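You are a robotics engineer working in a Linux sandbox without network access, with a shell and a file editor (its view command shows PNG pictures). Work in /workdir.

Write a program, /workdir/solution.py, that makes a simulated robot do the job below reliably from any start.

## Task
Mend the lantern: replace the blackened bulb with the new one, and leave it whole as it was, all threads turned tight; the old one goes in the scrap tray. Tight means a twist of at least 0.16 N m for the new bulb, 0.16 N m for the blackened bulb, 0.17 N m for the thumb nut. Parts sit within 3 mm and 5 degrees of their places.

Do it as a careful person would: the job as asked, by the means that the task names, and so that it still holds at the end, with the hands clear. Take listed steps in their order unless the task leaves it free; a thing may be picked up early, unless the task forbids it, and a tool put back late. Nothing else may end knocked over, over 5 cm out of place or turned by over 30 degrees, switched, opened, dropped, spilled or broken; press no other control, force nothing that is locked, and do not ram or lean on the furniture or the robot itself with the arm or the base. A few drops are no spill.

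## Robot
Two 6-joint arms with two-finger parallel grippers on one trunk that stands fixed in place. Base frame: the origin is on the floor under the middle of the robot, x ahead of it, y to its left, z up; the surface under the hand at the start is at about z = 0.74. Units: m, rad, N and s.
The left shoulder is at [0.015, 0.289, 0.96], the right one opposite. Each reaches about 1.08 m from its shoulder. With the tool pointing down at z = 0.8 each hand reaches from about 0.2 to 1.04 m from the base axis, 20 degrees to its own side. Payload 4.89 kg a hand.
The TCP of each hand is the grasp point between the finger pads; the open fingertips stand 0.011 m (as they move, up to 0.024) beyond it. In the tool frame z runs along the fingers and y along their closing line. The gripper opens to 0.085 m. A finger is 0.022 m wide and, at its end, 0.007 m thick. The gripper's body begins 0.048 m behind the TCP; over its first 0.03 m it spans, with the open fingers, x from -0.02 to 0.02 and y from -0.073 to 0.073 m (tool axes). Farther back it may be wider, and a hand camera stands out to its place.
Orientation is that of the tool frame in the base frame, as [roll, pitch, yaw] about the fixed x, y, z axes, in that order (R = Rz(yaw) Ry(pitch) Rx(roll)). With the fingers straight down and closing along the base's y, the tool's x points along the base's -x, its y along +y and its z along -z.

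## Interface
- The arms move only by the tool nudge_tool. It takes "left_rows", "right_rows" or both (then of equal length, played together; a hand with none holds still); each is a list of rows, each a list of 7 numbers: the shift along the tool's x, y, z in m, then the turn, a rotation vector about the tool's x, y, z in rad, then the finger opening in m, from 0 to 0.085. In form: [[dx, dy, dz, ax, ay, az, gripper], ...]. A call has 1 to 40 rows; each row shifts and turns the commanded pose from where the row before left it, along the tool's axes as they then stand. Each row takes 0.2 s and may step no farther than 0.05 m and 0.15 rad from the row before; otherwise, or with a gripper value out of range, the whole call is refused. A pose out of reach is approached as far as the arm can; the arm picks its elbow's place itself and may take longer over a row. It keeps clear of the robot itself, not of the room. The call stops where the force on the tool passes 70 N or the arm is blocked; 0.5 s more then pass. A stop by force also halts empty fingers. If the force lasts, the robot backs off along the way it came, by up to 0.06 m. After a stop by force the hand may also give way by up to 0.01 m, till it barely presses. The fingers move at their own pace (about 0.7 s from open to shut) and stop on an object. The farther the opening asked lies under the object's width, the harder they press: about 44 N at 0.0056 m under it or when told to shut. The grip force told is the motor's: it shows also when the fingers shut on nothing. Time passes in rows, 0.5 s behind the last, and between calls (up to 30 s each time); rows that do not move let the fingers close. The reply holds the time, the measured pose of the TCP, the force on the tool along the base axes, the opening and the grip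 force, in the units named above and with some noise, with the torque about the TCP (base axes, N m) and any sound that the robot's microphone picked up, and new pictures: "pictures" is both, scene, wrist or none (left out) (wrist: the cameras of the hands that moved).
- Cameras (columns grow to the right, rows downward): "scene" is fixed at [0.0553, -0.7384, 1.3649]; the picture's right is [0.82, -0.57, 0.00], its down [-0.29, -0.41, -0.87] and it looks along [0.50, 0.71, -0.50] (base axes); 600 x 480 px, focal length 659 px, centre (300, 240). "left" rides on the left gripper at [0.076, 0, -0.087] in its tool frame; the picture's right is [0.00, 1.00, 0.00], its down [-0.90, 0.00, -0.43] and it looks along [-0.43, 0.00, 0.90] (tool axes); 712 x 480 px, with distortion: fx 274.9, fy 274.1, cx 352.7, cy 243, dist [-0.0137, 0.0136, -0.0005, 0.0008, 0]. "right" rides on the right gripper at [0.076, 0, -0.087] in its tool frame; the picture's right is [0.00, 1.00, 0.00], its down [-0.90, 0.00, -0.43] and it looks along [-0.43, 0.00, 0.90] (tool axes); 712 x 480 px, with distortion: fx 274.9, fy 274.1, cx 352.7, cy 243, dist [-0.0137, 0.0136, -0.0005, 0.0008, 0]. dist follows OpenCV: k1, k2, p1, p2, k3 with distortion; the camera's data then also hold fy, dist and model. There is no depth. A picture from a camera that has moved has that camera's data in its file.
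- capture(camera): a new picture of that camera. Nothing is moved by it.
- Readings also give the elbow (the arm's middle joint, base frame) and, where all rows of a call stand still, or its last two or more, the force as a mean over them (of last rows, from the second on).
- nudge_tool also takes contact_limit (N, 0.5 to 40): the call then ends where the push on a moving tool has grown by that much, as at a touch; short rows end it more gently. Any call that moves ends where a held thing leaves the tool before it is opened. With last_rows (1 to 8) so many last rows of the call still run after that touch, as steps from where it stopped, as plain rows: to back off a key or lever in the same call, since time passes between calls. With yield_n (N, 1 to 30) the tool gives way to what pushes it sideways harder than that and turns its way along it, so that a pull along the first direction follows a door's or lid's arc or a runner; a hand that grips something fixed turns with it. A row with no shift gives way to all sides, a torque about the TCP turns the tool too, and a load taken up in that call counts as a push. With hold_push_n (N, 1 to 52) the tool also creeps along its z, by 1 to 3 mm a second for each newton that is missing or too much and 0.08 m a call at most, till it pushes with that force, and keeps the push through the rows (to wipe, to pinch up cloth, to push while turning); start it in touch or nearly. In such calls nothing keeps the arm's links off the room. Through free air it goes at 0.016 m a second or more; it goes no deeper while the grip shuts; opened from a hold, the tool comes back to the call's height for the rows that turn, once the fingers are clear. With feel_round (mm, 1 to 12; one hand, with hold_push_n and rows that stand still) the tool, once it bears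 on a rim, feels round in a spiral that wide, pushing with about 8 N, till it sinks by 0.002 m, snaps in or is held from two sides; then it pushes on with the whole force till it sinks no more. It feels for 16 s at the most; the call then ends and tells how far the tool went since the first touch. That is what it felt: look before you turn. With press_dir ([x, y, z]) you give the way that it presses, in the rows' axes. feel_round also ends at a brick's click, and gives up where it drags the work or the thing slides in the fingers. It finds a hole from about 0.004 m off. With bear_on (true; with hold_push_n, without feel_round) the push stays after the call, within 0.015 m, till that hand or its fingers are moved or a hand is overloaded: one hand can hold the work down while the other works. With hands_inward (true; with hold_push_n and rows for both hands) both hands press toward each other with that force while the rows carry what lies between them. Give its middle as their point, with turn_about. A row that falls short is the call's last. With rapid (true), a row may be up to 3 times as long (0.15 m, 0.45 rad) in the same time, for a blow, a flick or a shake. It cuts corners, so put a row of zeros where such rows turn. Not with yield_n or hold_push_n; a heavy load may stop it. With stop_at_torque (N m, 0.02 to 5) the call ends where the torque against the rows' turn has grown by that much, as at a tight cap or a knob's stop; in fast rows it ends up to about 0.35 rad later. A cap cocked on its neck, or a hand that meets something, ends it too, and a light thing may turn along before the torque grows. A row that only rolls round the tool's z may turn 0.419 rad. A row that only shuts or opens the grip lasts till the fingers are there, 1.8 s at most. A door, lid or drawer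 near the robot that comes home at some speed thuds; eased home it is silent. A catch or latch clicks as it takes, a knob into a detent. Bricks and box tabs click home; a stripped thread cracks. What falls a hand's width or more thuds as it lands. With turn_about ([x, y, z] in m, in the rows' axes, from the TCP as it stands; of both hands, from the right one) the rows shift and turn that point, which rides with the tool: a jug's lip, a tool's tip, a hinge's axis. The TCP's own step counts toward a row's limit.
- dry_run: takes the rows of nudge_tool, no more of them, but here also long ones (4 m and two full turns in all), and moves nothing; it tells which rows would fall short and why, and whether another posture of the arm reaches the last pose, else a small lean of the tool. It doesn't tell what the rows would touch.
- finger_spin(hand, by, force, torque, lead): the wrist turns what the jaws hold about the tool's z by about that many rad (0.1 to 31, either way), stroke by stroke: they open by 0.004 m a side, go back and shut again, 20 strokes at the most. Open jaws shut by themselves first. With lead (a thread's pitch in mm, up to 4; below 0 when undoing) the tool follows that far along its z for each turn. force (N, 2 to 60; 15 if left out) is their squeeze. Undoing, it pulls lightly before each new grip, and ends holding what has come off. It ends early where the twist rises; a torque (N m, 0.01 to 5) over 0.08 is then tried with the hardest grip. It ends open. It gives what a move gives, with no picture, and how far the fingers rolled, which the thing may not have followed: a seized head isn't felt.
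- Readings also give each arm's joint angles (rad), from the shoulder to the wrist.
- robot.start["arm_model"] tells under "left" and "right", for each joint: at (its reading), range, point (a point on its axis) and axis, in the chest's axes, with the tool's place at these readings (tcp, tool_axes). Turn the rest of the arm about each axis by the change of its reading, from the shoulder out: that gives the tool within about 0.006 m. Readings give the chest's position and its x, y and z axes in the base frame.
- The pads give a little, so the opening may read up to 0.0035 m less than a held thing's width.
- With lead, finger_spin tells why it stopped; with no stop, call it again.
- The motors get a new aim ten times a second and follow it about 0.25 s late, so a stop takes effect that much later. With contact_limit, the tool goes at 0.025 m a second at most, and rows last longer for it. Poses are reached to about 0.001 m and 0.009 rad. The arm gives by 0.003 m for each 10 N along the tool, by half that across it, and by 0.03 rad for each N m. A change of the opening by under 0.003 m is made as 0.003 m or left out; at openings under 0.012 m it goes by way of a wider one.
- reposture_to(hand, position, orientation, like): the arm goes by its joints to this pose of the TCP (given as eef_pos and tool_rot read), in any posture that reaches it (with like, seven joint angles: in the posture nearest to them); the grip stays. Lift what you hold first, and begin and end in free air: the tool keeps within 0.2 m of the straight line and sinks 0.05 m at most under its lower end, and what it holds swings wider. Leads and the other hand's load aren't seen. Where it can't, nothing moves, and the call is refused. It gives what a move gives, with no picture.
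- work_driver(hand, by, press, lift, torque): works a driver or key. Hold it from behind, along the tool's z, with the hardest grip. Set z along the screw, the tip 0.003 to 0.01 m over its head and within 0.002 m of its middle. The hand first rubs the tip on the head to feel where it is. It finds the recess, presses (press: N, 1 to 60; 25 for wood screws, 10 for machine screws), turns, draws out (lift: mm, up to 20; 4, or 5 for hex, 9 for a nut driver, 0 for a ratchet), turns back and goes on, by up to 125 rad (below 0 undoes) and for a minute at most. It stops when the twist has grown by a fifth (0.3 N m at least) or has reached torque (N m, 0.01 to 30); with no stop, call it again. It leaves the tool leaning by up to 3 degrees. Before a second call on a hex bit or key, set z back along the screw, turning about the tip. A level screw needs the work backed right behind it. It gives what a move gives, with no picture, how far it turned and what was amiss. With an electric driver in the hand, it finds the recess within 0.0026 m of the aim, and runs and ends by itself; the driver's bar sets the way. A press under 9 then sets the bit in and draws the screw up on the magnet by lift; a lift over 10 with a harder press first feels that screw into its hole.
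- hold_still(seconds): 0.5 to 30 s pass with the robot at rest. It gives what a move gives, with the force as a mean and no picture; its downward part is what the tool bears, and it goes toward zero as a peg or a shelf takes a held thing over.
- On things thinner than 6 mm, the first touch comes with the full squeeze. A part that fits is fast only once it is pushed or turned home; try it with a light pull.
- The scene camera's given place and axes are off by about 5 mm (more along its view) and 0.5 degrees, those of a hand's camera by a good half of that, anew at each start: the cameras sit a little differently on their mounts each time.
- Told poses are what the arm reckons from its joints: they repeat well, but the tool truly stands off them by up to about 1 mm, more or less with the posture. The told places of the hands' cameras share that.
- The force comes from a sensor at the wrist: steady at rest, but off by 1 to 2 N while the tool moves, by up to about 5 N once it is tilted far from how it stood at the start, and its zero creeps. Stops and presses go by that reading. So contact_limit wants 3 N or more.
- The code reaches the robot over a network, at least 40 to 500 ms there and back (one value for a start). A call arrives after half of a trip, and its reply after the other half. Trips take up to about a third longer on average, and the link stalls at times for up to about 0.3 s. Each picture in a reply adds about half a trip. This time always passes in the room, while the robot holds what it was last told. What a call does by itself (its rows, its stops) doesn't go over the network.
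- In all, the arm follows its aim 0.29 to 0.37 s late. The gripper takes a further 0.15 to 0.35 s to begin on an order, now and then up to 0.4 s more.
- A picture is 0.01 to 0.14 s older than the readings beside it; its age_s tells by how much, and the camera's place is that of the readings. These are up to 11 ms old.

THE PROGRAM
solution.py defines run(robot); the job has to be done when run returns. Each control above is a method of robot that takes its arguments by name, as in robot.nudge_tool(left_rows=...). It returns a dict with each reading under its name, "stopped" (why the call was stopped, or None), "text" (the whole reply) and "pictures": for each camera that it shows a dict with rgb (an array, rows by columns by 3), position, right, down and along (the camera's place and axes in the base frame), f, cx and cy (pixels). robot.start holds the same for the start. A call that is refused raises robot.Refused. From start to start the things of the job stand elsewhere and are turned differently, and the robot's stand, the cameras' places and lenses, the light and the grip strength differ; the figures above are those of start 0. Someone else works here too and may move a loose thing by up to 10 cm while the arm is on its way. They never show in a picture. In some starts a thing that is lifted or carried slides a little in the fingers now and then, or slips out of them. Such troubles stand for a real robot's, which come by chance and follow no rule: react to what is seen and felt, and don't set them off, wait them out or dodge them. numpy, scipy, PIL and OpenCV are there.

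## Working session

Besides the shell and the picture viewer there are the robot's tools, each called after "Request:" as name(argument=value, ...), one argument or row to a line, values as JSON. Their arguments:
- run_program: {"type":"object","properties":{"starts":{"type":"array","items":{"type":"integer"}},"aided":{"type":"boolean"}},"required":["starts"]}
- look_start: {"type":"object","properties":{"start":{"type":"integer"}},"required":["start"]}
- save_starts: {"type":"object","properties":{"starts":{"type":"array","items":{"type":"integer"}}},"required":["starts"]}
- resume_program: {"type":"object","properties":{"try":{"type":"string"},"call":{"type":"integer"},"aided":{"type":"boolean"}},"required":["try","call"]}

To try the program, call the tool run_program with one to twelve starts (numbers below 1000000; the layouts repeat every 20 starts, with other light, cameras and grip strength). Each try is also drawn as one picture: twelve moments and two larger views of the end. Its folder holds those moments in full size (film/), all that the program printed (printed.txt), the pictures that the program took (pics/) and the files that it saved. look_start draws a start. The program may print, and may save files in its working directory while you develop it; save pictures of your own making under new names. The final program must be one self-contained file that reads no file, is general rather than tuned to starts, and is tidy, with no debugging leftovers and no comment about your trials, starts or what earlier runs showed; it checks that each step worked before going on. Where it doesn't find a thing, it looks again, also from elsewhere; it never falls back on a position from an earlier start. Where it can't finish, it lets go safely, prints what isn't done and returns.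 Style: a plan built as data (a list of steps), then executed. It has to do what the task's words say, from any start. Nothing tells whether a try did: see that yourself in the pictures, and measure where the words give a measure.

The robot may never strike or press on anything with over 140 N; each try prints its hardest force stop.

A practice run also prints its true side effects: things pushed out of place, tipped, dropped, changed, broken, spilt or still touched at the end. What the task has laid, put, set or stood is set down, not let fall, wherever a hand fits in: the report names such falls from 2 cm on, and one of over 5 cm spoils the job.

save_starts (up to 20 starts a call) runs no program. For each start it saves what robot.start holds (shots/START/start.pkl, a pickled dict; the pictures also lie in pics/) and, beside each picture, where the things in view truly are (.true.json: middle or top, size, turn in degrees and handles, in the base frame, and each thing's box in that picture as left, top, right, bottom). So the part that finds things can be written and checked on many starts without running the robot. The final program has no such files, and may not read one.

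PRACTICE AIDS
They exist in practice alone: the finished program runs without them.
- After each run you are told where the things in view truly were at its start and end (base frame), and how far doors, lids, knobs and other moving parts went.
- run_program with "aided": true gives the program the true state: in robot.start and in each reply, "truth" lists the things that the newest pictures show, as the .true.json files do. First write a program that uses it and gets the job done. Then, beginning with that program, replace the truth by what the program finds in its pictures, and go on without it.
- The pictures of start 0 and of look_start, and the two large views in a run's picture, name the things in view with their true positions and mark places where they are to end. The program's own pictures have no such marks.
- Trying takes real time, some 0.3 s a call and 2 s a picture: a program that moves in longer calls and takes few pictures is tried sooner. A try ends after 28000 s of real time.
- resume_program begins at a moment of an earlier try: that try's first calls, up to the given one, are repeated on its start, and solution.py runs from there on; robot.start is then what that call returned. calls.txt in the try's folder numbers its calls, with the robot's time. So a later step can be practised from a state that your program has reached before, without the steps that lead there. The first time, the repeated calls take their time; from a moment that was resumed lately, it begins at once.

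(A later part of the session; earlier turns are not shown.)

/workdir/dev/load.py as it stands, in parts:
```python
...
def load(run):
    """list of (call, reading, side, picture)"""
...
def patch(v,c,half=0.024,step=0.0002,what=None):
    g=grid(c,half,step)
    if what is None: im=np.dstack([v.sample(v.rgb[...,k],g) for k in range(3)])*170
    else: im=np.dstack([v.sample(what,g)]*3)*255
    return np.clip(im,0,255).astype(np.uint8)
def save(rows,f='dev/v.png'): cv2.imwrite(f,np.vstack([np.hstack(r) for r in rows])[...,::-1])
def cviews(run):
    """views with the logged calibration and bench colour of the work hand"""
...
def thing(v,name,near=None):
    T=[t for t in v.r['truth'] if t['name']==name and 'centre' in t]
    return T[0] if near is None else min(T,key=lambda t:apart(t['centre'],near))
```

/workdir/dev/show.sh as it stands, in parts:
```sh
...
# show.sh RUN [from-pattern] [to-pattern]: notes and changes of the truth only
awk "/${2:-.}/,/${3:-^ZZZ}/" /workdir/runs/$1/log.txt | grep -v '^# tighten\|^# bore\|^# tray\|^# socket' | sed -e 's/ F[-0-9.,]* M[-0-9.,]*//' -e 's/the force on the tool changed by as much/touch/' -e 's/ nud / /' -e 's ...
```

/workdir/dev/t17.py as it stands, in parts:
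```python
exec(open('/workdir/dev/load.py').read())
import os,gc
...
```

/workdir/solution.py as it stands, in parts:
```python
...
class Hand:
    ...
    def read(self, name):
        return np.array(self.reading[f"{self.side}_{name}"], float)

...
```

Request:
run_program(
  starts=[181,182,183,188,189,191,195,197],
  aided=true,
)

```text
start 181: the program ran to its end; ended at 1361 s after 738 calls; force stops 0; side effects: none; picture: runs/030_start181/film.png
truly, at the start (base frame, m): caged glass middle [0.713, 0.14, 0.824], turned -90.0 degrees; new bulb middle [0.608, 0.275, 0.781], turned -81.0 degrees; thumb nut middle [0.713, 0.202, 0.782], turned -90.0 degrees; thumb nut middle [0.713, 0.078, 0.782], turned -90.0 degrees; blackened bulb middle [0.713, 0.14, 0.807], turned -90.0 degrees; scrap tray top [0.678, -0.03, 0.744], turned 90.0 degrees; brown mailer right inner wall middle [0.643, 0.467, 0.741], turned to 0.0 degrees (shut 90.0, open 0.0); brown mailer right wall top middle [0.643, 0.504, 0.741], turned to 0.0 degrees (shut 90.0, open 0.0); bulb holder middle [0.613, 0.246, 0.75], turned -81.0 degrees; brown mailer right front ear middle [0.556, 0.556, 0.741], turned to -0.0 degrees (shut 90.0, open 0.0); brown mailer right outer wall middle [0.643, 0.542, 0.741], turned to -0.0 degrees (shut 90.0, open 0.0); socket lid middle [0.822, 0.445, 0.794], turned to -0.0 degrees (shut 0.0, open 115.0); brown mailer right back ear middle [0.73, 0.556, 0.741], turned to 0.0 degrees (shut 90.0, open 0.0); green sample socket middle [0.818, 0.445, 0.768], turned -90.0 degrees; brown mailer front wall middle [0.555, 0.67, 0.741], turned to 0.0 degrees (shut 90.0, open 0.0); scrap tray middle [0.678, -0.03, 0.757], turned -90.0 degrees
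truly, at the end (base frame, m): caged glass middle [0.712, 0.14, 0.824], turned -90.0 degrees; new bulb middle [0.713, 0.14, 0.807], turned 175.0 degrees; thumb nut middle [0.713, 0.202, 0.782], turned -122.0 degrees; thumb nut middle [0.713, 0.078, 0.782], turned 18.0 degrees; blackened bulb middle [0.681, -0.029, 0.781], turned 85.0 degrees; scrap tray top [0.68, -0.03, 0.744], turned 90.0 degrees; bulb holder middle [0.613, 0.246, 0.75], turned -81.0 degrees; scrap tray middle [0.68, -0.03, 0.757], turned -90.0 degrees; rocker switch middle [0.673, -0.42, 0.753], turned -90.0 degrees; terminal block middle [0.673, -0.365, 0.747], turned -90.0 degrees; strip gland middle [0.678, -0.287, 0.752], turned -180.0 degrees
truly, parts that move: brown mailer right inner wall turns from 90 (shut) to 0 (open) degrees: 0 at the start, 0 to 0 on the way, 0 at the end; brown mailer right wall top turns from 90 (shut) to 0 (open) degrees: 0 at the start, 0 to 0 on the way, 0 at the end; brown mailer right front ear turns from 90 (shut) to 0 (open) degrees: -0 at the start, -0 to -0 on the way, -0 at the end; brown mailer right outer wall turns from 90 (shut) to 0 (open) degrees: -0 at the start, -0 to -0 on the way, -0 at the end; socket lid turns from 0 (shut) to 115 (open) degrees: -0 at the start, -0 to -0 on the way, -0 at the end; brown mailer right back ear turns from 90 (shut) to 0 (open) degrees: 0 at the start, 0 to 0 on the way, 0 at the end; brown mailer front wall turns from 90 (shut) to 0 (open) degrees: 0 at the start, 0 to 0 on the way, 0 at the end; brown mailer right lid wing turns from 90 (shut) to 0 (open) degrees: 0 at the start, 0 to 0 on the way, 0 at the end
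Trying to take the left nut off: test drop
Trying to take the right nut off: test drop
Trying to screw the right nut on: test drop
The lantern is mended.

start 182: the program ran to its end; ended at 886 s after 399 calls; force stops 0; side effects: cl guard on the floor; picture: runs/030_start182/film.png
truly, at the start (base frame, m): caged glass middle [0.663, 0.04, 0.824], turned -90.0 degrees; new bulb middle [0.567, 0.17, 0.781], turned -95.0 degrees; thumb nut middle [0.663, 0.102, 0.782], turned -90.0 degrees; thumb nut middle [0.663, -0.022, 0.782], turned -90.0 degrees; blackened bulb middle [0.663, 0.04, 0.807], turned -90.0 degrees; scrap tray top [0.648, -0.106, 0.744], turned 84.0 degrees; green bus bar middle [0.688, -0.255, 0.747], turned 0.0 degrees; strip gland middle [0.628, -0.387, 0.752], turned -180.0 degrees; brown bus bar middle [0.688, -0.295, 0.747], turned 0.0 degrees; blue bus bar middle [0.688, -0.335, 0.747], turned 0.0 degrees; scrap tray middle [0.648, -0.106, 0.757], turned -96.0 degrees; terminal block middle [0.623, -0.465, 0.747], turned -90.0 degrees; bulb holder middle [0.565, 0.14, 0.75], turned -95.0 degrees; brown mailer right inner wall middle [0.593, 0.367, 0.741], turned to 0.0 degrees (shut 90.0, open 0.0); rocker switch middle [0.623, -0.52, 0.753], turned -90.0 degrees; cartridge fuse middle [0.833, -0.31, 0.76], turned -90.0 degrees
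truly, at the end (base frame, m): caged glass middle [0.494, 0.108, 0.035], turned 73.0 degrees; new bulb middle [0.567, 0.17, 0.781], turned -95.0 degrees; thumb nut middle [0.662, 0.176, 0.747], turned 17.0 degrees; thumb nut middle [0.534, -0.088, 0.747], turned -147.0 degrees; blackened bulb middle [0.663, 0.04, 0.807], turned -90.0 degrees; scrap tray top [0.648, -0.106, 0.744], turned 84.0 degrees; green bus bar middle [0.688, -0.255, 0.747], turned 0.0 degrees; brown bus bar middle [0.688, -0.295, 0.747], turned 0.0 degrees; scrap tray middle [0.648, -0.106, 0.757], turned -96.0 degrees; blue bus bar middle [0.688, -0.335, 0.747], turned 0.0 degrees; strip gland middle [0.628, -0.387, 0.752], turned -180.0 degrees; rocker switch middle [0.623, -0.52, 0.753], turned -90.0 degrees; cartridge fuse middle [0.833, -0.31, 0.76], turned -90.0 degrees; terminal block middle [0.623, -0.465, 0.747], turned -90.0 degrees; fuse block middle [0.833, -0.31, 0.747], turned -90.0 degrees; strip base middle [0.718, -0.535, 0.769], turned -90.0 degrees
truly, parts that move: brown mailer right inner wall turns from 90 (shut) to 0 (open) degrees: 0 at the start, 0 to 0 on the way, 0 at the end; brown mailer left front ear turns from 90 (shut) to 0 (open) degrees: -0 at the start, -0 to -0 on the way, -0 at the end; brown mailer front wall turns from 90 (shut) to 0 (open) degrees: 0 at the start, 0 to 0 on the way, 0 at the end; brown mailer left outer wall turns from 90 (shut) to 0 (open) degrees: -0 at the start, -0 to -0 on the way, -0 at the end; brown mailer right front ear turns from 90 (shut) to 0 (open) degrees: -0 at the start, -0 to -0 on the way, -0 at the end; brown mailer left wall top turns from 90 (shut) to 0 (open) degrees: 0 at the start, 0 to 0 on the way, 0 at the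 end; brown mailer left inner wall turns from 90 (shut) to 0 (open) degrees: 0 at the start, 0 to 0 on the way, 0 at the end; brown mailer right outer wall turns from 90 (shut) to 0 (open) degrees: -0 at the start, -0 to -0 on the way, -0 at the end
Trying to take the cage off: test drop
Trying to take the cage off: the cage is nowhere to be seen
Trying to take the cage off: the cage is nowhere to be seen
Trying to take the cage off: the cage is nowhere to be seen
Trying to take the cage off: the cage is nowhere to be seen
Trying to take the cage off: the cage is nowhere to be seen
Trying to take the cage off: the cage is nowhere to be seen
Trying to take the cage off: the cage is nowhere to be seen
Not done: take the cage off; put the blackened bulb in the tray; see that the blackened bulb is in the tray; screw the new bulb in; put the cage on; screw the left nut on; screw the right nut on; see that the blackened bulb is still in the tray; draw the hand clear

start 183: the program ran to its end; ended at 809 s after 405 calls; force stops 0; side effects: none; picture: runs/030_start183/film.png
truly, at the start (base frame, m): caged glass middle [0.613, -0.06, 0.824], turned -90.0 degrees; new bulb middle [0.479, 0.027, 0.781], turned -80.0 degrees; thumb nut middle [0.613, 0.002, 0.782], turned -90.0 degrees; thumb nut middle [0.613, -0.122, 0.782], turned -90.0 degrees; blackened bulb middle [0.613, -0.06, 0.807], turned -90.0 degrees; scrap tray top [0.578, -0.23, 0.744], turned 90.0 degrees; scrap tray middle [0.578, -0.23, 0.757], turned -90.0 degrees; brown mailer right inner wall middle [0.543, 0.267, 0.741], turned to 0.0 degrees (shut 90.0, open 0.0); socket lid middle [0.722, 0.245, 0.794], turned to -0.0 degrees (shut 0.0, open 115.0); brown mailer right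 wall top middle [0.543, 0.304, 0.741], turned to 0.0 degrees (shut 90.0, open 0.0); brown mailer right outer wall middle [0.543, 0.342, 0.741], turned to -0.0 degrees (shut 90.0, open 0.0); green sample socket middle [0.718, 0.245, 0.768], turned -90.0 degrees; green bus bar middle [0.638, -0.355, 0.747], turned 0.0 degrees; brown mailer right front ear middle [0.456, 0.356, 0.741], turned to -0.0 degrees (shut 90.0, open 0.0); brown mailer right back ear middle [0.63, 0.356, 0.741], turned to 0.0 degrees (shut 90.0, open 0.0); brown bus bar middle [0.638, -0.395, 0.747], turned 0.0 degrees
truly, at the end (base frame, m): caged glass middle [0.614, -0.059, 0.824], turned -90.0 degrees; new bulb middle [0.479, 0.027, 0.781], turned -80.0 degrees; thumb nut middle [0.479, -0.094, 0.747], turned 30.0 degrees; thumb nut middle [0.59, -0.127, 0.747], turned -22.0 degrees; blackened bulb middle [0.613, -0.06, 0.807], turned -90.0 degrees; scrap tray top [0.58, -0.232, 0.744], turned 90.0 degrees; scrap tray middle [0.58, -0.232, 0.757], turned -90.0 degrees; bulb holder middle [0.484, -0.002, 0.75], turned -80.0 degrees; brown mailer left front ear middle [0.456, 0.584, 0.741], turned to -0.0 degrees (shut 90.0, open 0.0); brown mailer front wall middle [0.455, 0.47, 0.741], turned to 0.0 degrees (shut 90.0, open 0.0); brown mailer left outer wall middle [0.543, 0.598, 0.741], turned to -0.0 degrees (shut 90.0, open 0.0); green bus bar middle [0.638, -0.355, 0.747], turned 0.0 degrees; brown mailer left wall top middle [0.543, 0.636, 0.741], turned to 0.0 degrees (shut 90.0, open 0.0); brown mailer left inner wall middle [0.543, 0.673, 0.741], turned to 0.0 degrees (shut 90.0, open 0.0); brown mailer middle [0.543, 0.47, 0.741], turned -90.0 degrees; brown bus bar middle [0.638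, -0.395, 0.747], turned 0.0 degrees
truly, parts that move: brown mailer right inner wall turns from 90 (shut) to 0 (open) degrees: 0 at the start, 0 to 0 on the way, 0 at the end; socket lid turns from 0 (shut) to 115 (open) degrees: -0 at the start, -0 to -0 on the way, -0 at the end; brown mailer right wall top turns from 90 (shut) to 0 (open) degrees: 0 at the start, 0 to 0 on the way, 0 at the end; brown mailer right outer wall turns from 90 (shut) to 0 (open) degrees: -0 at the start, -0 to -0 on the way, -0 at the end; brown mailer right front ear turns from 90 (shut) to 0 (open) degrees: -0 at the start, -0 to -0 on the way, -0 at the end; brown mailer right back ear turns from 90 (shut) to 0 (open) degrees: 0 at the start, 0 to 0 on the way, 0 at the end; brown mailer left front ear turns from 90 (shut) to 0 (open) degrees: -0 at the start, -0 to -0 on the way, -0 at the end; brown mailer left wall top turns from 90 (shut) to 0 (open) degrees: 0 at the start, 0 to 0 on the way, 0 at the end
Trying to take the left nut off: test drop
Trying to take the right nut off: test drop
Trying to take the right nut off: the hand met something at the thumb nut
Trying to take the right nut off: the hand met something at the thumb nut
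Trying to take the right nut off: the hand met something at the thumb nut
Trying to take the right nut off: the hand met something at the thumb nut
Trying to take the right nut off: the hand met something at the thumb nut
Trying to take the right nut off: the hand met something at the thumb nut
Trying to take the right nut off: the hand met something at the thumb nut
Not done: take the right nut off; take the cage off; put the blackened bulb in the tray; see that the blackened bulb is in the tray; screw the new bulb in; put the cage on; screw the left nut on; screw the right nut on; see that the blackened bulb is still in the tray; draw the hand clear

start 188: the program ran to its end; ended at 1734 s after 816 calls; force stops 0; side effects: none; picture: runs/030_start188/film.png
truly, at the start (base frame, m): caged glass middle [0.663, 0.09, 0.824], turned -90.0 degrees; new bulb middle [0.49, 0.072, 0.781], turned -70.0 degrees; thumb nut middle [0.663, 0.152, 0.782], turned -90.0 degrees; thumb nut middle [0.663, 0.028, 0.782], turned -90.0 degrees; blackened bulb middle [0.663, 0.09, 0.807], turned -90.0 degrees; scrap tray top [0.628, -0.08, 0.744], turned 90.0 degrees; scrap tray middle [0.628, -0.08, 0.757], turned -90.0 degrees; green bus bar middle [0.688, -0.205, 0.747], turned 0.0 degrees; brown bus bar middle [0.688, -0.245, 0.747], turned 0.0 degrees; strip gland middle [0.628, -0.337, 0.752], turned -180.0 degrees; blue bus bar middle [0.688, -0.285, 0.747], turned 0.0 degrees; bulb holder middle [0.5, 0.044, 0.75], turned -70.0 degrees; socket lid middle [0.772, 0.395, 0.794], turned to -0.0 degrees (shut 0.0, open 115.0); terminal block middle [0.623, -0.415, 0.747], turned -90.0 degrees; brown mailer right inner wall middle [0.593, 0.417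, 0.741], turned to 0.0 degrees (shut 90.0, open 0.0); brown mailer right wall top middle [0.593, 0.454, 0.741], turned to 0.0 degrees (shut 90.0, open 0.0)
truly, at the end (base frame, m): caged glass middle [0.664, 0.09, 0.824], turned -90.0 degrees; new bulb middle [0.663, 0.09, 0.807], turned -176.0 degrees; thumb nut middle [0.663, 0.152, 0.782], turned -66.0 degrees; thumb nut middle [0.663, 0.028, 0.782], turned 95.0 degrees; blackened bulb middle [0.628, -0.08, 0.781], turned 84.0 degrees; scrap tray top [0.628, -0.08, 0.744], turned 90.0 degrees; bulb holder middle [0.5, 0.044, 0.75], turned -70.0 degrees; rocker switch middle [0.623, -0.47, 0.753], turned -90.0 degrees; terminal block middle [0.623, -0.415, 0.747], turned -90.0 degrees; scrap tray middle [0.628, -0.08, 0.757], turned -90.0 degrees; strip gland middle [0.628, -0.337, 0.752], turned -180.0 degrees; strip base middle [0.718, -0.485, 0.769], turned -90.0 degrees
truly, parts that move: socket lid turns from 0 (shut) to 115 (open) degrees: -0 at the start, -0 to -0 on the way, -0 at the end; brown mailer right inner wall turns from 90 (shut) to 0 (open) degrees: 0 at the start, 0 to 0 on the way, 0 at the end; brown mailer right wall top turns from 90 (shut) to 0 (open) degrees: 0 at the start, 0 to 0 on the way, 0 at the end; brown mailer right outer wall turns from 90 (shut) to 0 (open) degrees: -0 at the start, -0 to -0 on the way, -0 at the end; brown mailer right back ear turns from 90 (shut) to 0 (open) degrees: 0 at the start, 0 to 0 on the way, 0 at the end; brown mailer right front ear turns from 90 (shut) to 0 (open) degrees: -0 at the start, -0 to -0 on the way, -0 at the end; brown mailer right lid wing turns from 90 (shut) to 0 (open) degrees: 0 at the start, 0 to 0 on the way, 0 at the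 end; brown mailer lid turns from 90 (shut) to 0 (open) degrees: -0 at the start, -0 to -0 on the way, -0 at the end
Trying to take the left nut off: test drop
Trying to take the right nut off: test drop
Trying to screw the left nut on: test drop
Trying to screw the right nut on: the nut slid in the fingers
Trying to screw the right nut on: the nut slid in the fingers
The lantern is mended.

start 189: the program ran to its end; ended at 1434 s after 711 calls; force stops 0; side effects: none; picture: runs/030_start189/film.png
truly, at the start (base frame, m): caged glass middle [0.613, 0.04, 0.824], turned -90.0 degrees; new bulb middle [0.455, 0.095, 0.781], turned -96.0 degrees; thumb nut middle [0.613, 0.102, 0.782], turned -90.0 degrees; thumb nut middle [0.613, -0.022, 0.782], turned -90.0 degrees; blackened bulb middle [0.613, 0.04, 0.807], turned -90.0 degrees; scrap tray top [0.578, -0.13, 0.744], turned 90.0 degrees; green bus bar middle [0.638, -0.255, 0.747], turned 0.0 degrees; brown bus bar middle [0.638, -0.295, 0.747], turned 0.0 degrees; blue bus bar middle [0.638, -0.335, 0.747], turned 0.0 degrees; cartridge fuse middle [0.783, -0.31, 0.76], turned -90.0 degrees; strip gland middle [0.578, -0.387, 0.752], turned -180.0 degrees; socket lid middle [0.722, 0.345, 0.794], turned to -0.0 degrees (shut 0.0, open 115.0); fuse block middle [0.783, -0.31, 0.747], turned -90.0 degrees; scrap tray middle [0.578, -0.13, 0.757], turned -90.0 degrees; brown mailer right inner wall middle [0.543, 0.367, 0.741], turned to 0.0 degrees (shut 90.0, open 0.0); brown mailer right wall top middle [0.543, 0.404, 0.741], turned to 0.0 degrees (shut 90.0, open 0.0)
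truly, at the end (base frame, m): caged glass middle [0.613, 0.041, 0.824], turned -90.0 degrees; new bulb middle [0.613, 0.04, 0.807], turned 159.0 degrees; thumb nut middle [0.613, 0.102, 0.782], turned -124.0 degrees; thumb nut middle [0.613, -0.022, 0.782], turned -54.0 degrees; blackened bulb middle [0.578, -0.13, 0.781], turned 83.0 degrees; scrap tray top [0.578, -0.13, 0.744], turned 90.0 degrees; rocker switch middle [0.573, -0.52, 0.753], turned -90.0 degrees; bulb holder middle [0.452, 0.065, 0.75], turned -96.0 degrees; terminal block middle [0.573, -0.465, 0.747], turned -90.0 degrees; strip gland middle [0.578, -0.387, 0.752], turned -180.0 degrees; scrap tray middle [0.578, -0.13, 0.757], turned -90.0 degrees; lantern leaflet middle [0.795, 0.067, 0.873], turned -93.0 degrees; strip base middle [0.668, -0.535, 0.769], turned -90.0 degrees; neutral bar middle [0.563, -0.925, 0.751], turned -90.0 degrees; blue bus bar middle [0.638, -0.335, 0.747], turned 0.0 degrees
truly, parts that move: socket lid turns from 0 (shut) to 115 (open) degrees: -0 at the start, -0 to -0 on the way, -0 at the end; brown mailer right inner wall turns from 90 (shut) to 0 (open) degrees: 0 at the start, 0 to 0 on the way, 0 at the end; brown mailer right wall top turns from 90 (shut) to 0 (open) degrees: 0 at the start, 0 to 0 on the way, 0 at the end; brown mailer left front ear turns from 90 (shut) to 0 (open) degrees: -0 at the start, -0 to -0 on the way, -0 at the end; brown mailer front wall turns from 90 (shut) to 0 (open) degrees: 0 at the start, 0 to 0 on the way, 0 at the end; brown mailer left outer wall turns from 90 (shut) to 0 (open) degrees: -0 at the start, -0 to -0 on the way, -0 at the end; brown mailer left wall top turns from 90 (shut) to 0 (open) degrees: 0 at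 the start, 0 to 0 on the way, 0 at the end; brown mailer left inner wall turns from 90 (shut) to 0 (open) degrees: 0 at the start, 0 to 0 on the way, 0 at the end
Trying to take the cage off: test drop
Trying to screw the left nut on: test drop
Trying to screw the right nut on: test drop
The lantern is mended.

start 191: the program ran to its end; ended at 1444 s after 771 calls; force stops 0; side effects: none; picture: runs/030_start191/film.png
truly, at the start (base frame, m): caged glass middle [0.613, 0.04, 0.824], turned -90.0 degrees; new bulb middle [0.508, 0.131, 0.781], turned -119.0 degrees; thumb nut middle [0.613, 0.102, 0.782], turned -90.0 degrees; thumb nut middle [0.613, -0.022, 0.782], turned -90.0 degrees; blackened bulb middle [0.613, 0.04, 0.807], turned -90.0 degrees; scrap tray top [0.578, -0.13, 0.744], turned 90.0 degrees; green bus bar middle [0.638, -0.255, 0.747], turned 0.0 degrees; brown bus bar middle [0.638, -0.295, 0.747], turned 0.0 degrees; blue bus bar middle [0.638, -0.335, 0.747], turned 0.0 degrees; strip gland middle [0.578, -0.387, 0.752], turned -180.0 degrees; cartridge fuse middle [0.783, -0.31, 0.76], turned -90.0 degrees; scrap tray middle [0.578, -0.13, 0.757], turned -90.0 degrees; fuse block middle [0.783, -0.31, 0.747], turned -90.0 degrees; terminal block middle [0.573, -0.465, 0.747], turned -90.0 degrees; rocker switch middle [0.573, -0.52, 0.753], turned -90.0 degrees; bulb holder middle [0.493, 0.105, 0.75], turned -119.0 degrees
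truly, at the end (base frame, m): caged glass middle [0.613, 0.041, 0.824], turned -90.0 degrees; new bulb middle [0.613, 0.04, 0.807], turned 135.0 degrees; thumb nut middle [0.613, 0.102, 0.782], turned -5.0 degrees; thumb nut middle [0.613, -0.022, 0.782], turned -161.0 degrees; blackened bulb middle [0.579, -0.13, 0.781], turned 83.0 degrees; scrap tray top [0.579, -0.13, 0.744], turned 90.0 degrees; rocker switch middle [0.573, -0.52, 0.753], turned -90.0 degrees; terminal block middle [0.573, -0.465, 0.747], turned -90.0 degrees; bulb holder middle [0.493, 0.105, 0.75], turned -119.0 degrees; strip gland middle [0.578, -0.387, 0.752], turned -180.0 degrees; strip base middle [0.668, -0.535, 0.769], turned -90.0 degrees; scrap tray middle [0.579, -0.13, 0.757], turned -90.0 degrees; neutral bar middle [0.563, -0.925, 0.751], turned -90.0 degrees; blue bus bar middle [0.638, -0.335, 0.747], turned 0.0 degrees
truly, parts that move: brown mailer front wall turns from 90 (shut) to 0 (open) degrees: 0 at the start, 0 to 0 on the way, 0 at the end; brown mailer left front ear turns from 90 (shut) to 0 (open) degrees: -0 at the start, -0 to -0 on the way, -0 at the end; brown mailer left outer wall turns from 90 (shut) to 0 (open) degrees: -0 at the start, -0 to -0 on the way, -0 at the end; brown mailer left wall top turns from 90 (shut) to 0 (open) degrees: 0 at the start, 0 to 0 on the way, 0 at the end; brown mailer right front ear turns from 90 (shut) to 0 (open) degrees: -0 at the start, -0 to -0 on the way, -0 at the end; brown mailer left inner wall turns from 90 (shut) to 0 (open) degrees: 0 at the start, 0 to 0 on the way, 0 at the end; brown mailer right outer wall turns from 90 (shut) to 0 (open) degrees: -0 at the start, -0 to -0 on the way, -0 at the end;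 brown mailer left back ear turns from 90 (shut) to 0 (open) degrees: 0 at the start, 0 to 0 on the way, 0 at the end
Trying to take the right nut off: test drop
Trying to take the right nut off: stopped in row 4 (left hand): the held thing left the tool; the commanded pose is now the measured one
Trying to put the cage on: test drop
Trying to screw the right nut on: test drop
The lantern is mended.

start 195: the program ran to its end; ended at 1477 s after 757 calls; force stops 0; side effects: none; picture: runs/030_start195/film.png
truly, at the start (base frame, m): caged glass middle [0.613, -0.06, 0.824], turned -90.0 degrees; new bulb middle [0.468, -0.117, 0.781], turned -103.0 degrees; thumb nut middle [0.613, 0.002, 0.782], turned -90.0 degrees; thumb nut middle [0.613, -0.122, 0.782], turned -90.0 degrees; blackened bulb middle [0.613, -0.06, 0.807], turned -90.0 degrees; scrap tray top [0.578, -0.23, 0.744], turned 90.0 degrees; brown mailer right inner wall middle [0.543, 0.267, 0.741], turned to 0.0 degrees (shut 90.0, open 0.0); strip gland middle [0.578, -0.487, 0.752], turned -180.0 degrees; socket lid middle [0.722, 0.245, 0.794], turned to -0.0 degrees (shut 0.0, open 115.0); brown bus bar middle [0.638, -0.395, 0.747], turned 0.0 degrees; blue bus bar middle [0.638, -0.435, 0.747], turned 0.0 degrees; green bus bar middle [0.638, -0.355, 0.747], turned 0.0 degrees; brown mailer right wall top middle [0.543, 0.304, 0.741], turned to 0.0 degrees (shut 90.0, open 0.0); brown mailer right outer wall middle [0.543, 0.342, 0.741], turned to -0.0 degrees (shut 90.0, open 0.0); green sample socket middle [0.718, 0.245, 0.768], turned -90.0 degrees; terminal block middle [0.573, -0.565, 0.747], turned -90.0 degrees
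truly, at the end (base frame, m): caged glass middle [0.613, -0.06, 0.824], turned -90.0 degrees; new bulb middle [0.613, -0.06, 0.807], turned 150.0 degrees; thumb nut middle [0.613, 0.002, 0.782], turned -39.0 degrees; thumb nut middle [0.613, -0.122, 0.782], turned -118.0 degrees; blackened bulb middle [0.577, -0.23, 0.781], turned 84.0 degrees; scrap tray top [0.578, -0.23, 0.744], turned 90.0 degrees; brown mailer left front ear middle [0.456, 0.584, 0.741], turned to -0.0 degrees (shut 90.0, open 0.0); brown mailer front wall middle [0.455, 0.47, 0.741], turned to 0.0 degrees (shut 90.0, open 0.0); brown mailer left outer wall middle [0.543, 0.598, 0.741], turned to -0.0 degrees (shut 90.0, open 0.0); brown mailer left wall top middle [0.543, 0.636, 0.741], turned to 0.0 degrees (shut 90.0, open 0.0); brown mailer left inner wall middle [0.543, 0.673, 0.741], turned to 0.0 degrees (shut 90.0, open 0.0); brown mailer middle [0.543, 0.47, 0.741], turned -90.0 degrees; brown mailer left back ear middle [0.63, 0.584, 0.741], turned to 0.0 degrees (shut 90.0, open 0.0); bulb holder middle [0.461, -0.146, 0.75], turned -103.0 degrees; brown mailer right front ear middle [0.456, 0.356, 0.741], turned to -0.0 degrees (shut 90.0, open 0.0); brown mailer back wall middle [0.632, 0.47, 0.741], turned to -0.0 degrees (shut 90.0, open 0.0)
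truly, parts that move: brown mailer right inner wall turns from 90 (shut) to 0 (open) degrees: 0 at the start, 0 to 0 on the way, 0 at the end; socket lid turns from 0 (shut) to 115 (open) degrees: -0 at the start, -0 to -0 on the way, -0 at the end; brown mailer right wall top turns from 90 (shut) to 0 (open) degrees: 0 at the start, 0 to 0 on the way, 0 at the end; brown mailer right outer wall turns from 90 (shut) to 0 (open) degrees: -0 at the start, -0 to -0 on the way, -0 at the end; brown mailer left front ear turns from 90 (shut) to 0 (open) degrees: -0 at the start, -0 to -0 on the way, -0 at the end; brown mailer front wall turns from 90 (shut) to 0 (open) degrees: 0 at the start, 0 to 0 on the way, 0 at the end; brown mailer left outer wall turns from 90 (shut) to 0 (open) degrees: -0 at the start, -0 to -0 on the way, -0 at the end; brown mailer left wall top turns from 90 (shut) to 0 (open) degrees: 0 at the start, 0 to 0 on the way, 0 at the end
Trying to take the right nut off: test drop
Trying to take the cage off: test drop
Trying to screw the right nut on: test drop
Trying to screw the right nut on: stopped in row 2 (right hand): the held thing left the tool; the commanded pose is now the measured one
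Trying to screw the right nut on: the nut is not where it was
The lantern is mended.

start 197: the program ran to its end; ended at 1253 s after 688 calls; force stops 0; side effects: none; picture: runs/030_start197/film.png
truly, at the start (base frame, m): caged glass middle [0.613, 0.09, 0.824], turned -90.0 degrees; new bulb middle [0.491, 0.205, 0.781], turned -111.0 degrees; thumb nut middle [0.613, 0.152, 0.782], turned -90.0 degrees; thumb nut middle [0.613, 0.028, 0.782], turned -90.0 degrees; blackened bulb middle [0.613, 0.09, 0.807], turned -90.0 degrees; scrap tray top [0.578, -0.08, 0.744], turned 90.0 degrees; scrap tray middle [0.578, -0.08, 0.757], turned -90.0 degrees; green bus bar middle [0.638, -0.205, 0.747], turned 0.0 degrees; socket lid middle [0.722, 0.395, 0.794], turned to -0.0 degrees (shut 0.0, open 115.0); brown bus bar middle [0.638, -0.245, 0.747], turned 0.0 degrees; blue bus bar middle [0.638, -0.285, 0.747], turned 0.0 degrees; brown mailer right inner wall middle [0.543, 0.417, 0.741], turned to 0.0 degrees (shut 90.0, open 0.0); strip gland middle [0.578, -0.337, 0.752], turned -180.0 degrees; brown mailer right wall top middle [0.543, 0.454, 0.741], turned to 0.0 degrees (shut 90.0, open 0.0); green sample socket middle [0.718, 0.395, 0.768], turned -90.0 degrees; brown mailer right outer wall middle [0.543, 0.492, 0.741], turned to -0.0 degrees (shut 90.0, open 0.0)
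truly, at the end (base frame, m): caged glass middle [0.613, 0.089, 0.824], turned -90.0 degrees; new bulb middle [0.613, 0.09, 0.807], turned 144.0 degrees; thumb nut middle [0.613, 0.152, 0.782], turned -71.0 degrees; thumb nut middle [0.613, 0.028, 0.782], turned -46.0 degrees; blackened bulb middle [0.579, -0.081, 0.781], turned 72.0 degrees; scrap tray top [0.578, -0.08, 0.744], turned 90.0 degrees; rocker switch middle [0.573, -0.47, 0.753], turned -90.0 degrees; terminal block middle [0.573, -0.415, 0.747], turned -90.0 degrees; bulb holder middle [0.48, 0.177, 0.75], turned -111.0 degrees; lantern leaflet middle [0.78, 0.091, 0.873], turned -94.0 degrees; scrap tray middle [0.578, -0.08, 0.757], turned -90.0 degrees; strip base middle [0.668, -0.485, 0.769], turned -90.0 degrees; strip gland middle [0.578, -0.337, 0.752], turned -180.0 degrees; neutral bar middle [0.563, -0.875, 0.751], turned -90.0 degrees; blue bus bar middle [0.638, -0.285, 0.747], turned 0.0 degrees
truly, parts that move: socket lid turns from 0 (shut) to 115 (open) degrees: -0 at the start, -0 to -0 on the way, -0 at the end; brown mailer right inner wall turns from 90 (shut) to 0 (open) degrees: 0 at the start, 0 to 0 on the way, 0 at the end; brown mailer right wall top turns from 90 (shut) to 0 (open) degrees: 0 at the start, 0 to 0 on the way, 0 at the end; brown mailer right outer wall turns from 90 (shut) to 0 (open) degrees: -0 at the start, -0 to -0 on the way, -0 at the end; brown mailer right back ear turns from 90 (shut) to 0 (open) degrees: 0 at the start, 0 to 0 on the way, 0 at the end; brown mailer right front ear turns from 90 (shut) to 0 (open) degrees: -0 at the start, -0 to -0 on the way, -0 at the end; brown mailer right lid wing turns from 90 (shut) to 0 (open) degrees: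 0 at the start, 0 to 0 on the way, 0 at the end; brown mailer back wall turns from 90 (shut) to 0 (open) degrees: -0 at the start, -0 to -0 on the way, -0 at the end
Trying to take the left nut off: test drop
Trying to take the right nut off: stopped in row 2 (left hand): the held thing left the tool; the commanded pose is now the measured one
Trying to take the right nut off: test drop
Trying to put the cage on: test drop
Trying to put the cage on: stopped in row 5 (left hand): the held thing left the tool; the commanded pose is now the measured one
The lantern is mended.
```

```bash
cd /workdir; cp dev/v3/solution.py solution.py
grep "^# \(DROP\|spot\|open spot\)" runs/030_start182/log.txt | cut -c1-100 | tail -3;  grep -A3 "^# DROP" runs/030_start182/log.txt | cut -c1-150 | head -3; grep -B3 "^# DROP" runs/030_start182/log.txt | cut -c1-150 | head -3
echo; grep "^# \(DROP\|spot\|open spot\|pose\|grip\|free\)\|STOP" runs/030_start183/log.txt | sed 's/np.float64//g; s/\(\.[0-9][0-9][0-9]\)[0-9]*/\1/g; s/STOP the force.*much//; s/position=array//' | awk '/DROP/{n++} n>=2' | grep -v '^# \(pose\|free\)' | cut -c1-140 | head -24;  grep "^# pose" runs/030_start183/log.txt | tail -1
cat > dev/t13.py <<'EOF'
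exec(open('/workdir/dev/load.py').read())
V=cviews('030_start183'); c=np.array([0.59,-0.127,0.747]); vs=list(V.values())[-4:]
print(thing(vs[0],'thumb nut',c))
save([[patch(v,c+[0.01,0.03,0],0.09,0.0006) for v in vs]])
EOF
python dev/t13.py
```

```text
# spot thumb nut [ 0.535 -0.088] 0.0
# spot cage [0.531 0.02 ] 0.52
# DROP at [550.  22. 981.]
# DROP at [550.  22. 981.]
# TROUBLE take the cage off : test drop
200 t488 nud  549.7,22.4,980.7 y0.45 F0.0,0.1,-0.7 M0.01,-0.02,-0.01 w0.0 g32.7  C(494,108,35,73,95)
197 t482 nud  662.9,40.5,980.9 y-0.00 F0.0,0.1,-3.4 M0.0,-0.01,-0.02 w0.0221 g42.7  C(662,41,914,-90,0)
198 t485 nud  549.5,22.4,980.6 y0.45 F0.2,0.2,-0.9 M0.0,0.03,-0.01 w0.0361 g0.0  heard: thud C(324,43,69,-131,116)
199 t487 nud  549.7,22.5,980.7 y0.45 F0.5,-0.3,-0.7 M0.07,0.06,-0.01 w0.0 g33.3  heard: thud C(493,105,35,73,95)

# DROP at [ 566. -132.  860.]
# grip ((0.072), Grip(([ 0.589, -0.127,  0.768]), yaw=(0.785), pitch=-0.0, turn=0.0, opening=0.041))
286 t591 nud contact=6 589.9,-126.6,776.4 y0.78 F0.4,-1.0,-0.9 M0.14,0.04,0.03 w0.042 g0.1  C(613,-59,824,-90,0)
287 t592 nud contact=6 589.7,-126.6,776.3 y0.78 F0.3,-0.8,-0.9 M0.13,0.0,-0.01 w0.042 g0.0 
# grip ((0.118), Grip(([ 0.589, -0.127,  0.768]), yaw=(0.261), pitch=-0.0, turn=0.0, opening=0.041))
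305 t625 nud contact=6 589.9,-126.7,825.4 y0.26 F0.0,-0.6,-1.1 M0.08,-0.02,0.02 w0.042 g0.1  C(614,-59,824,-90,0)
306 t626 nud contact=6 588.9,-126.9,820.0 y0.27 F-2.0,-1.4,-1.2 M0.07,-0.06,0.11 w0.042 g0.2 
# grip ((0.138), Grip(([ 0.589, -0.127 ,  0.768]), yaw=(0.785), pitch=-0.0, turn=0.0, opening=0.041))
324 t660 nud contact=6 590.7,-126.9,775.4 y0.78 F0.0,0.0,-0.7 M0.01,-0.05,0.0 w0.042 g0.0 
325 t662 nud contact=6 590.3,-126.7,775.4 y0.78 F0.4,-0.7,-1.1 M0.11,0.06,0.0 w0.042 g0.0 
# grip ((0.149), Grip(([ 0.589, -0.127,  0.768]), yaw=(1.570), pitch=-0.0, turn=0.0, opening=0.041))
343 t698 nud contact=6 590.5,-127.1,813.7 y1.57 F-0.5,-1.5,1.3 M0.1,0.02,-0.02 w0.042 g0.1 
344 t699 nud contact=6 590.8,-127.0,813.5 y1.57 F-1.2,-0.4,0.6 M0.04,-0.02,0.02 w0.042 g0.0 
# grip ((0.158), Grip(([ 0.589, -0.127,  0.768]), yaw=(-0.523), pitch=-0.0, turn=0.0, opening=0.041))
362 t734 nud contact=6 589.4,-126.7,835.7 y-0.53 F-1.2,-0.9,-0.2 M0.13,-0.16,0.05 w0.041 g0.0 
363 t735 nud contact=6 590.0,-126.9,835.3 y-0.53 F-0.1,-0.7,-0.7 M0.14,-0.05,0.01 w0.041 g0.0 
# grip ((0.187), Grip(([ 0.589, -0.127,  0.768]), yaw=(0.261), pitch=-0.0, turn=0.0, opening=0.041))
381 t767 nud contact=6 589.1,-127.7,820.7 y0.26 F-0.4,-0.9,-0.8 M0.12,-0.07,0.0 w0.042 g0.1  C(614,-59,824,-90,0)
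382 t768 nud contact=6 589.0,-127.5,820.7 y0.26 F-0.7,-1.0,-0.8 M0.15,-0.09,0.0 w0.042 g0.1 
# grip ((0.192), Grip(([ 0.589 , -0.127,  0.768]), yaw=(1.308), pitch=-0.0, turn=0.0, opening=0.041))
400 t802 nud contact=6 588.9,-126.4,813.7 y1.30 F-1.0,-0.4,0.4 M0.04,-0.03,-0.01 w0.042 g0.1 
401 t803 nud contact=6 589.4,-126.5,813.6 y1.30 F-1.5,-0.2,0.9 M0.04,-0.07,-0.01 w0.042 g0.2 
# pose [ 589.5238 -127.371   749.75  ] 0.74 0 -180 [0.9549 0.9296 0.9516]
{'name': 'thumb nut', 'centre': [0.59, -0.127, 0.747], 'size': [0.025, 0.024, 0.014], 'yaw': -22.0, 'tilt': 0, 'foot_top_z': [0.74, 0.754]}
```

View /workdir/dev/v.png

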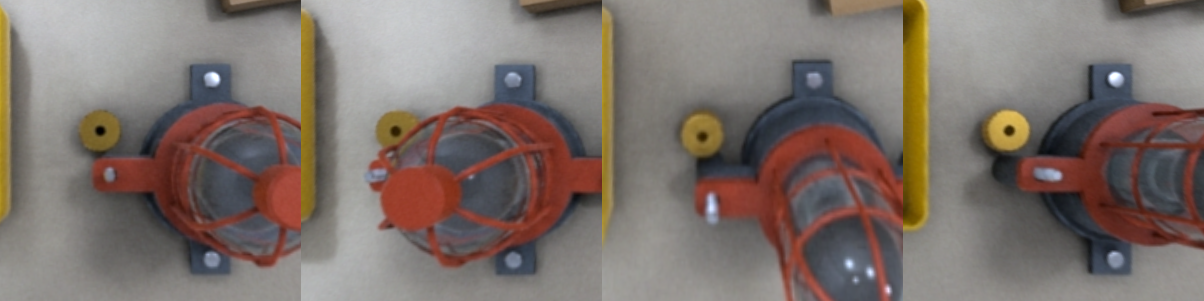

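```bash
cd /workdir; cat dev/x3.py; python - <<'EOF'
import glob,re
ok,bad=[],[]
for f in sorted(glob.glob('/workdir/runs/0[123]*_start*/log.txt')):
    L=open(f).read().split('\n')
    for i,l in enumerate(L):
        m=re.match(r'# grip \((?:np.float64\()?([\d.e-]+)',l)
        if not m: continue
        pose=[x for x in L[max(0,i-4):i] if x.startswith('# pose')]
        nxt=[x for x in L[i+1:i+12] if x.startswith(('# open spot','# TROUBLE'))]
        w=[x for x in L[i+1:i+4] if 'w0.04' in x]
        if not w or not nxt or '030_start183' in f and float(m[1])>0.1: continue
        (ok if nxt[0].startswith('# open') else bad).append((round(float(m[1]),3),f[14:26],nxt[0][-28:]) if not nxt[0].startswith('# open') else round(float(m[1]),3))
print(sorted(ok)); print(bad)
EOF
grep -n "" runs/030_start183/calls.txt | sed -n '286,292p' | cut -c1-120
```

```text
def _job(robot, side, L, err, colour):
    robot.start['arm_model'] = {'left': {'point': [[0.06, 0.42, 0]]}, 'right': {'point': [[0.06, -0.42, 0]]}}; robot.start['chest position'] = [0, 0, 0.96]
    job = Job.__new__(Job); hand = Hand(robot, side); job.hands = {side: hand}; job.hand = hand; job.held = None
    robot._side = side
    L = at(L, BENCH); Layout.__init__(job, L); hand.camera.error = np.array(err); hand.camera.bench_colour = np.array(colour)
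    job.pivot = hand.pivot
    o = Hand.__new__(Hand); o.robot = robot; o.side = 'left' if side == 'right' else 'right'; o.reading = robot.start; o.opening = 0.085
    o.move(np.array([0.45, L[1] + (0.65 if side == 'right' else -0.65), 1.12]), 0.0)
    job.place_lantern(L + [0, .062, 0], L - [0, .062, 0], L)
    return job
def _exp(robot):
    if 'left' in robot.start['pictures']:
        job = _job(robot, 'left', (0.713, 0.1402), [-0.0038, -0.0022, 0.0038, -0.0033, 0.0015, 0.004], [188.33, 168.22, 144.4])
        P = {'c': (0.604, 0.097), 0: (0.67, 0.25), 1: (0.56, -0.05), 'o': (0.69, 0.33), 'n': (0.54, 0.17)}
    else:
        job = _job(robot, 'right', (0.6133, -0.06), [0.0034, -0.0009, -0.0005, -0.0017, 0.0048, 0.0015], [127.36, 116.22, 98.45])
        P = {'c': (0.49, 0.08), 0: (0.431, -0.082), 1: (0.47, -0.173), 'o': (0.611, 0.137), 'n': (0.467, -0.083)}
    for part, key in zip(job.parts, ('c', 0, 1, 'o', 'n')):
        part.place = at(P[key], BENCH); part.over = max(part.over, CLEAR)
    job.socket.rise = job.studs[0].rise = job.studs[1].rise = None
    job.bench = BenchMap(job.survey(), job.centre)
    for step in (Step('cage', Job.locate, (job.cage,), 3), Step('nut0', Job.locate, (job.nuts[0],), 3), Step('nut1', Job.locate, (job.nuts[1],), 3)):
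        job.bench = BenchMap(job.survey(), job.centre)
        print(step.what, attempt(robot, job, step))
    job.survey()
_run = _exp
[0.0, 0.0, 0.002, 0.002, 0.002, 0.003, 0.003, 0.003, 0.003, 0.003, 0.003, 0.004, 0.005, 0.005, 0.005, 0.005, 0.005, 0.005, 0.005, 0.006, 0.006, 0.006, 0.007, 0.007, 0.008, 0.008, 0.009, 0.01, 0.01, 0.012, 0.012, 0.013, 0.013, 0.015, 0.015, 0.016, 0.016, 0.016, 0.017, 0.019, 0.02, 0.02, 0.022, 0.023, 0.023, 0.029, 0.031, 0.031, 0.032, 0.032, 0.034, 0.035, 0.04, 0.047, 0.053, 0.055, 0.062, 0.064, 0.065, 0.065, 0.068, 0.105]
[(0.02, '026_start150', 'pose is now the measured one'), (0.057, '026_start153', 't something at the thumb nut'), (0.095, '026_start153', 't something at the thumb nut'), (0.173, '028_start163', 'not get to where it was sent'), (0.089, '028_start170', 'not get to where it was sent'), (0.087, '028_start170', 'not get to where it was sent'), (0.089, '028_start170', 'not get to where it was sent'), (0.1, '028_start170', 'not get to where it was sent'), (0.113, '028_start170', 'not get to where it was sent'), (0.098, '028_start170', 'not get to where it was sent'), (0.094, '028_start172', 'pose is now the measured one'), (0.033, '029_start187', 'pose is now the measured one'), (0.072, '030_start183', 't something at the thumb nut'), (0.028, '030_start195', 'pose is now the measured one')]
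286:286 591.0 s nudge_tool
287:287 592.2 s nudge_tool
288:288 593.1 s nudge_tool
289:289 594.5 s nudge_tool
290:290 596.5 s nudge_tool
291:291 598.0 s nudge_tool
292:292 599.9 s nudge_tool
```

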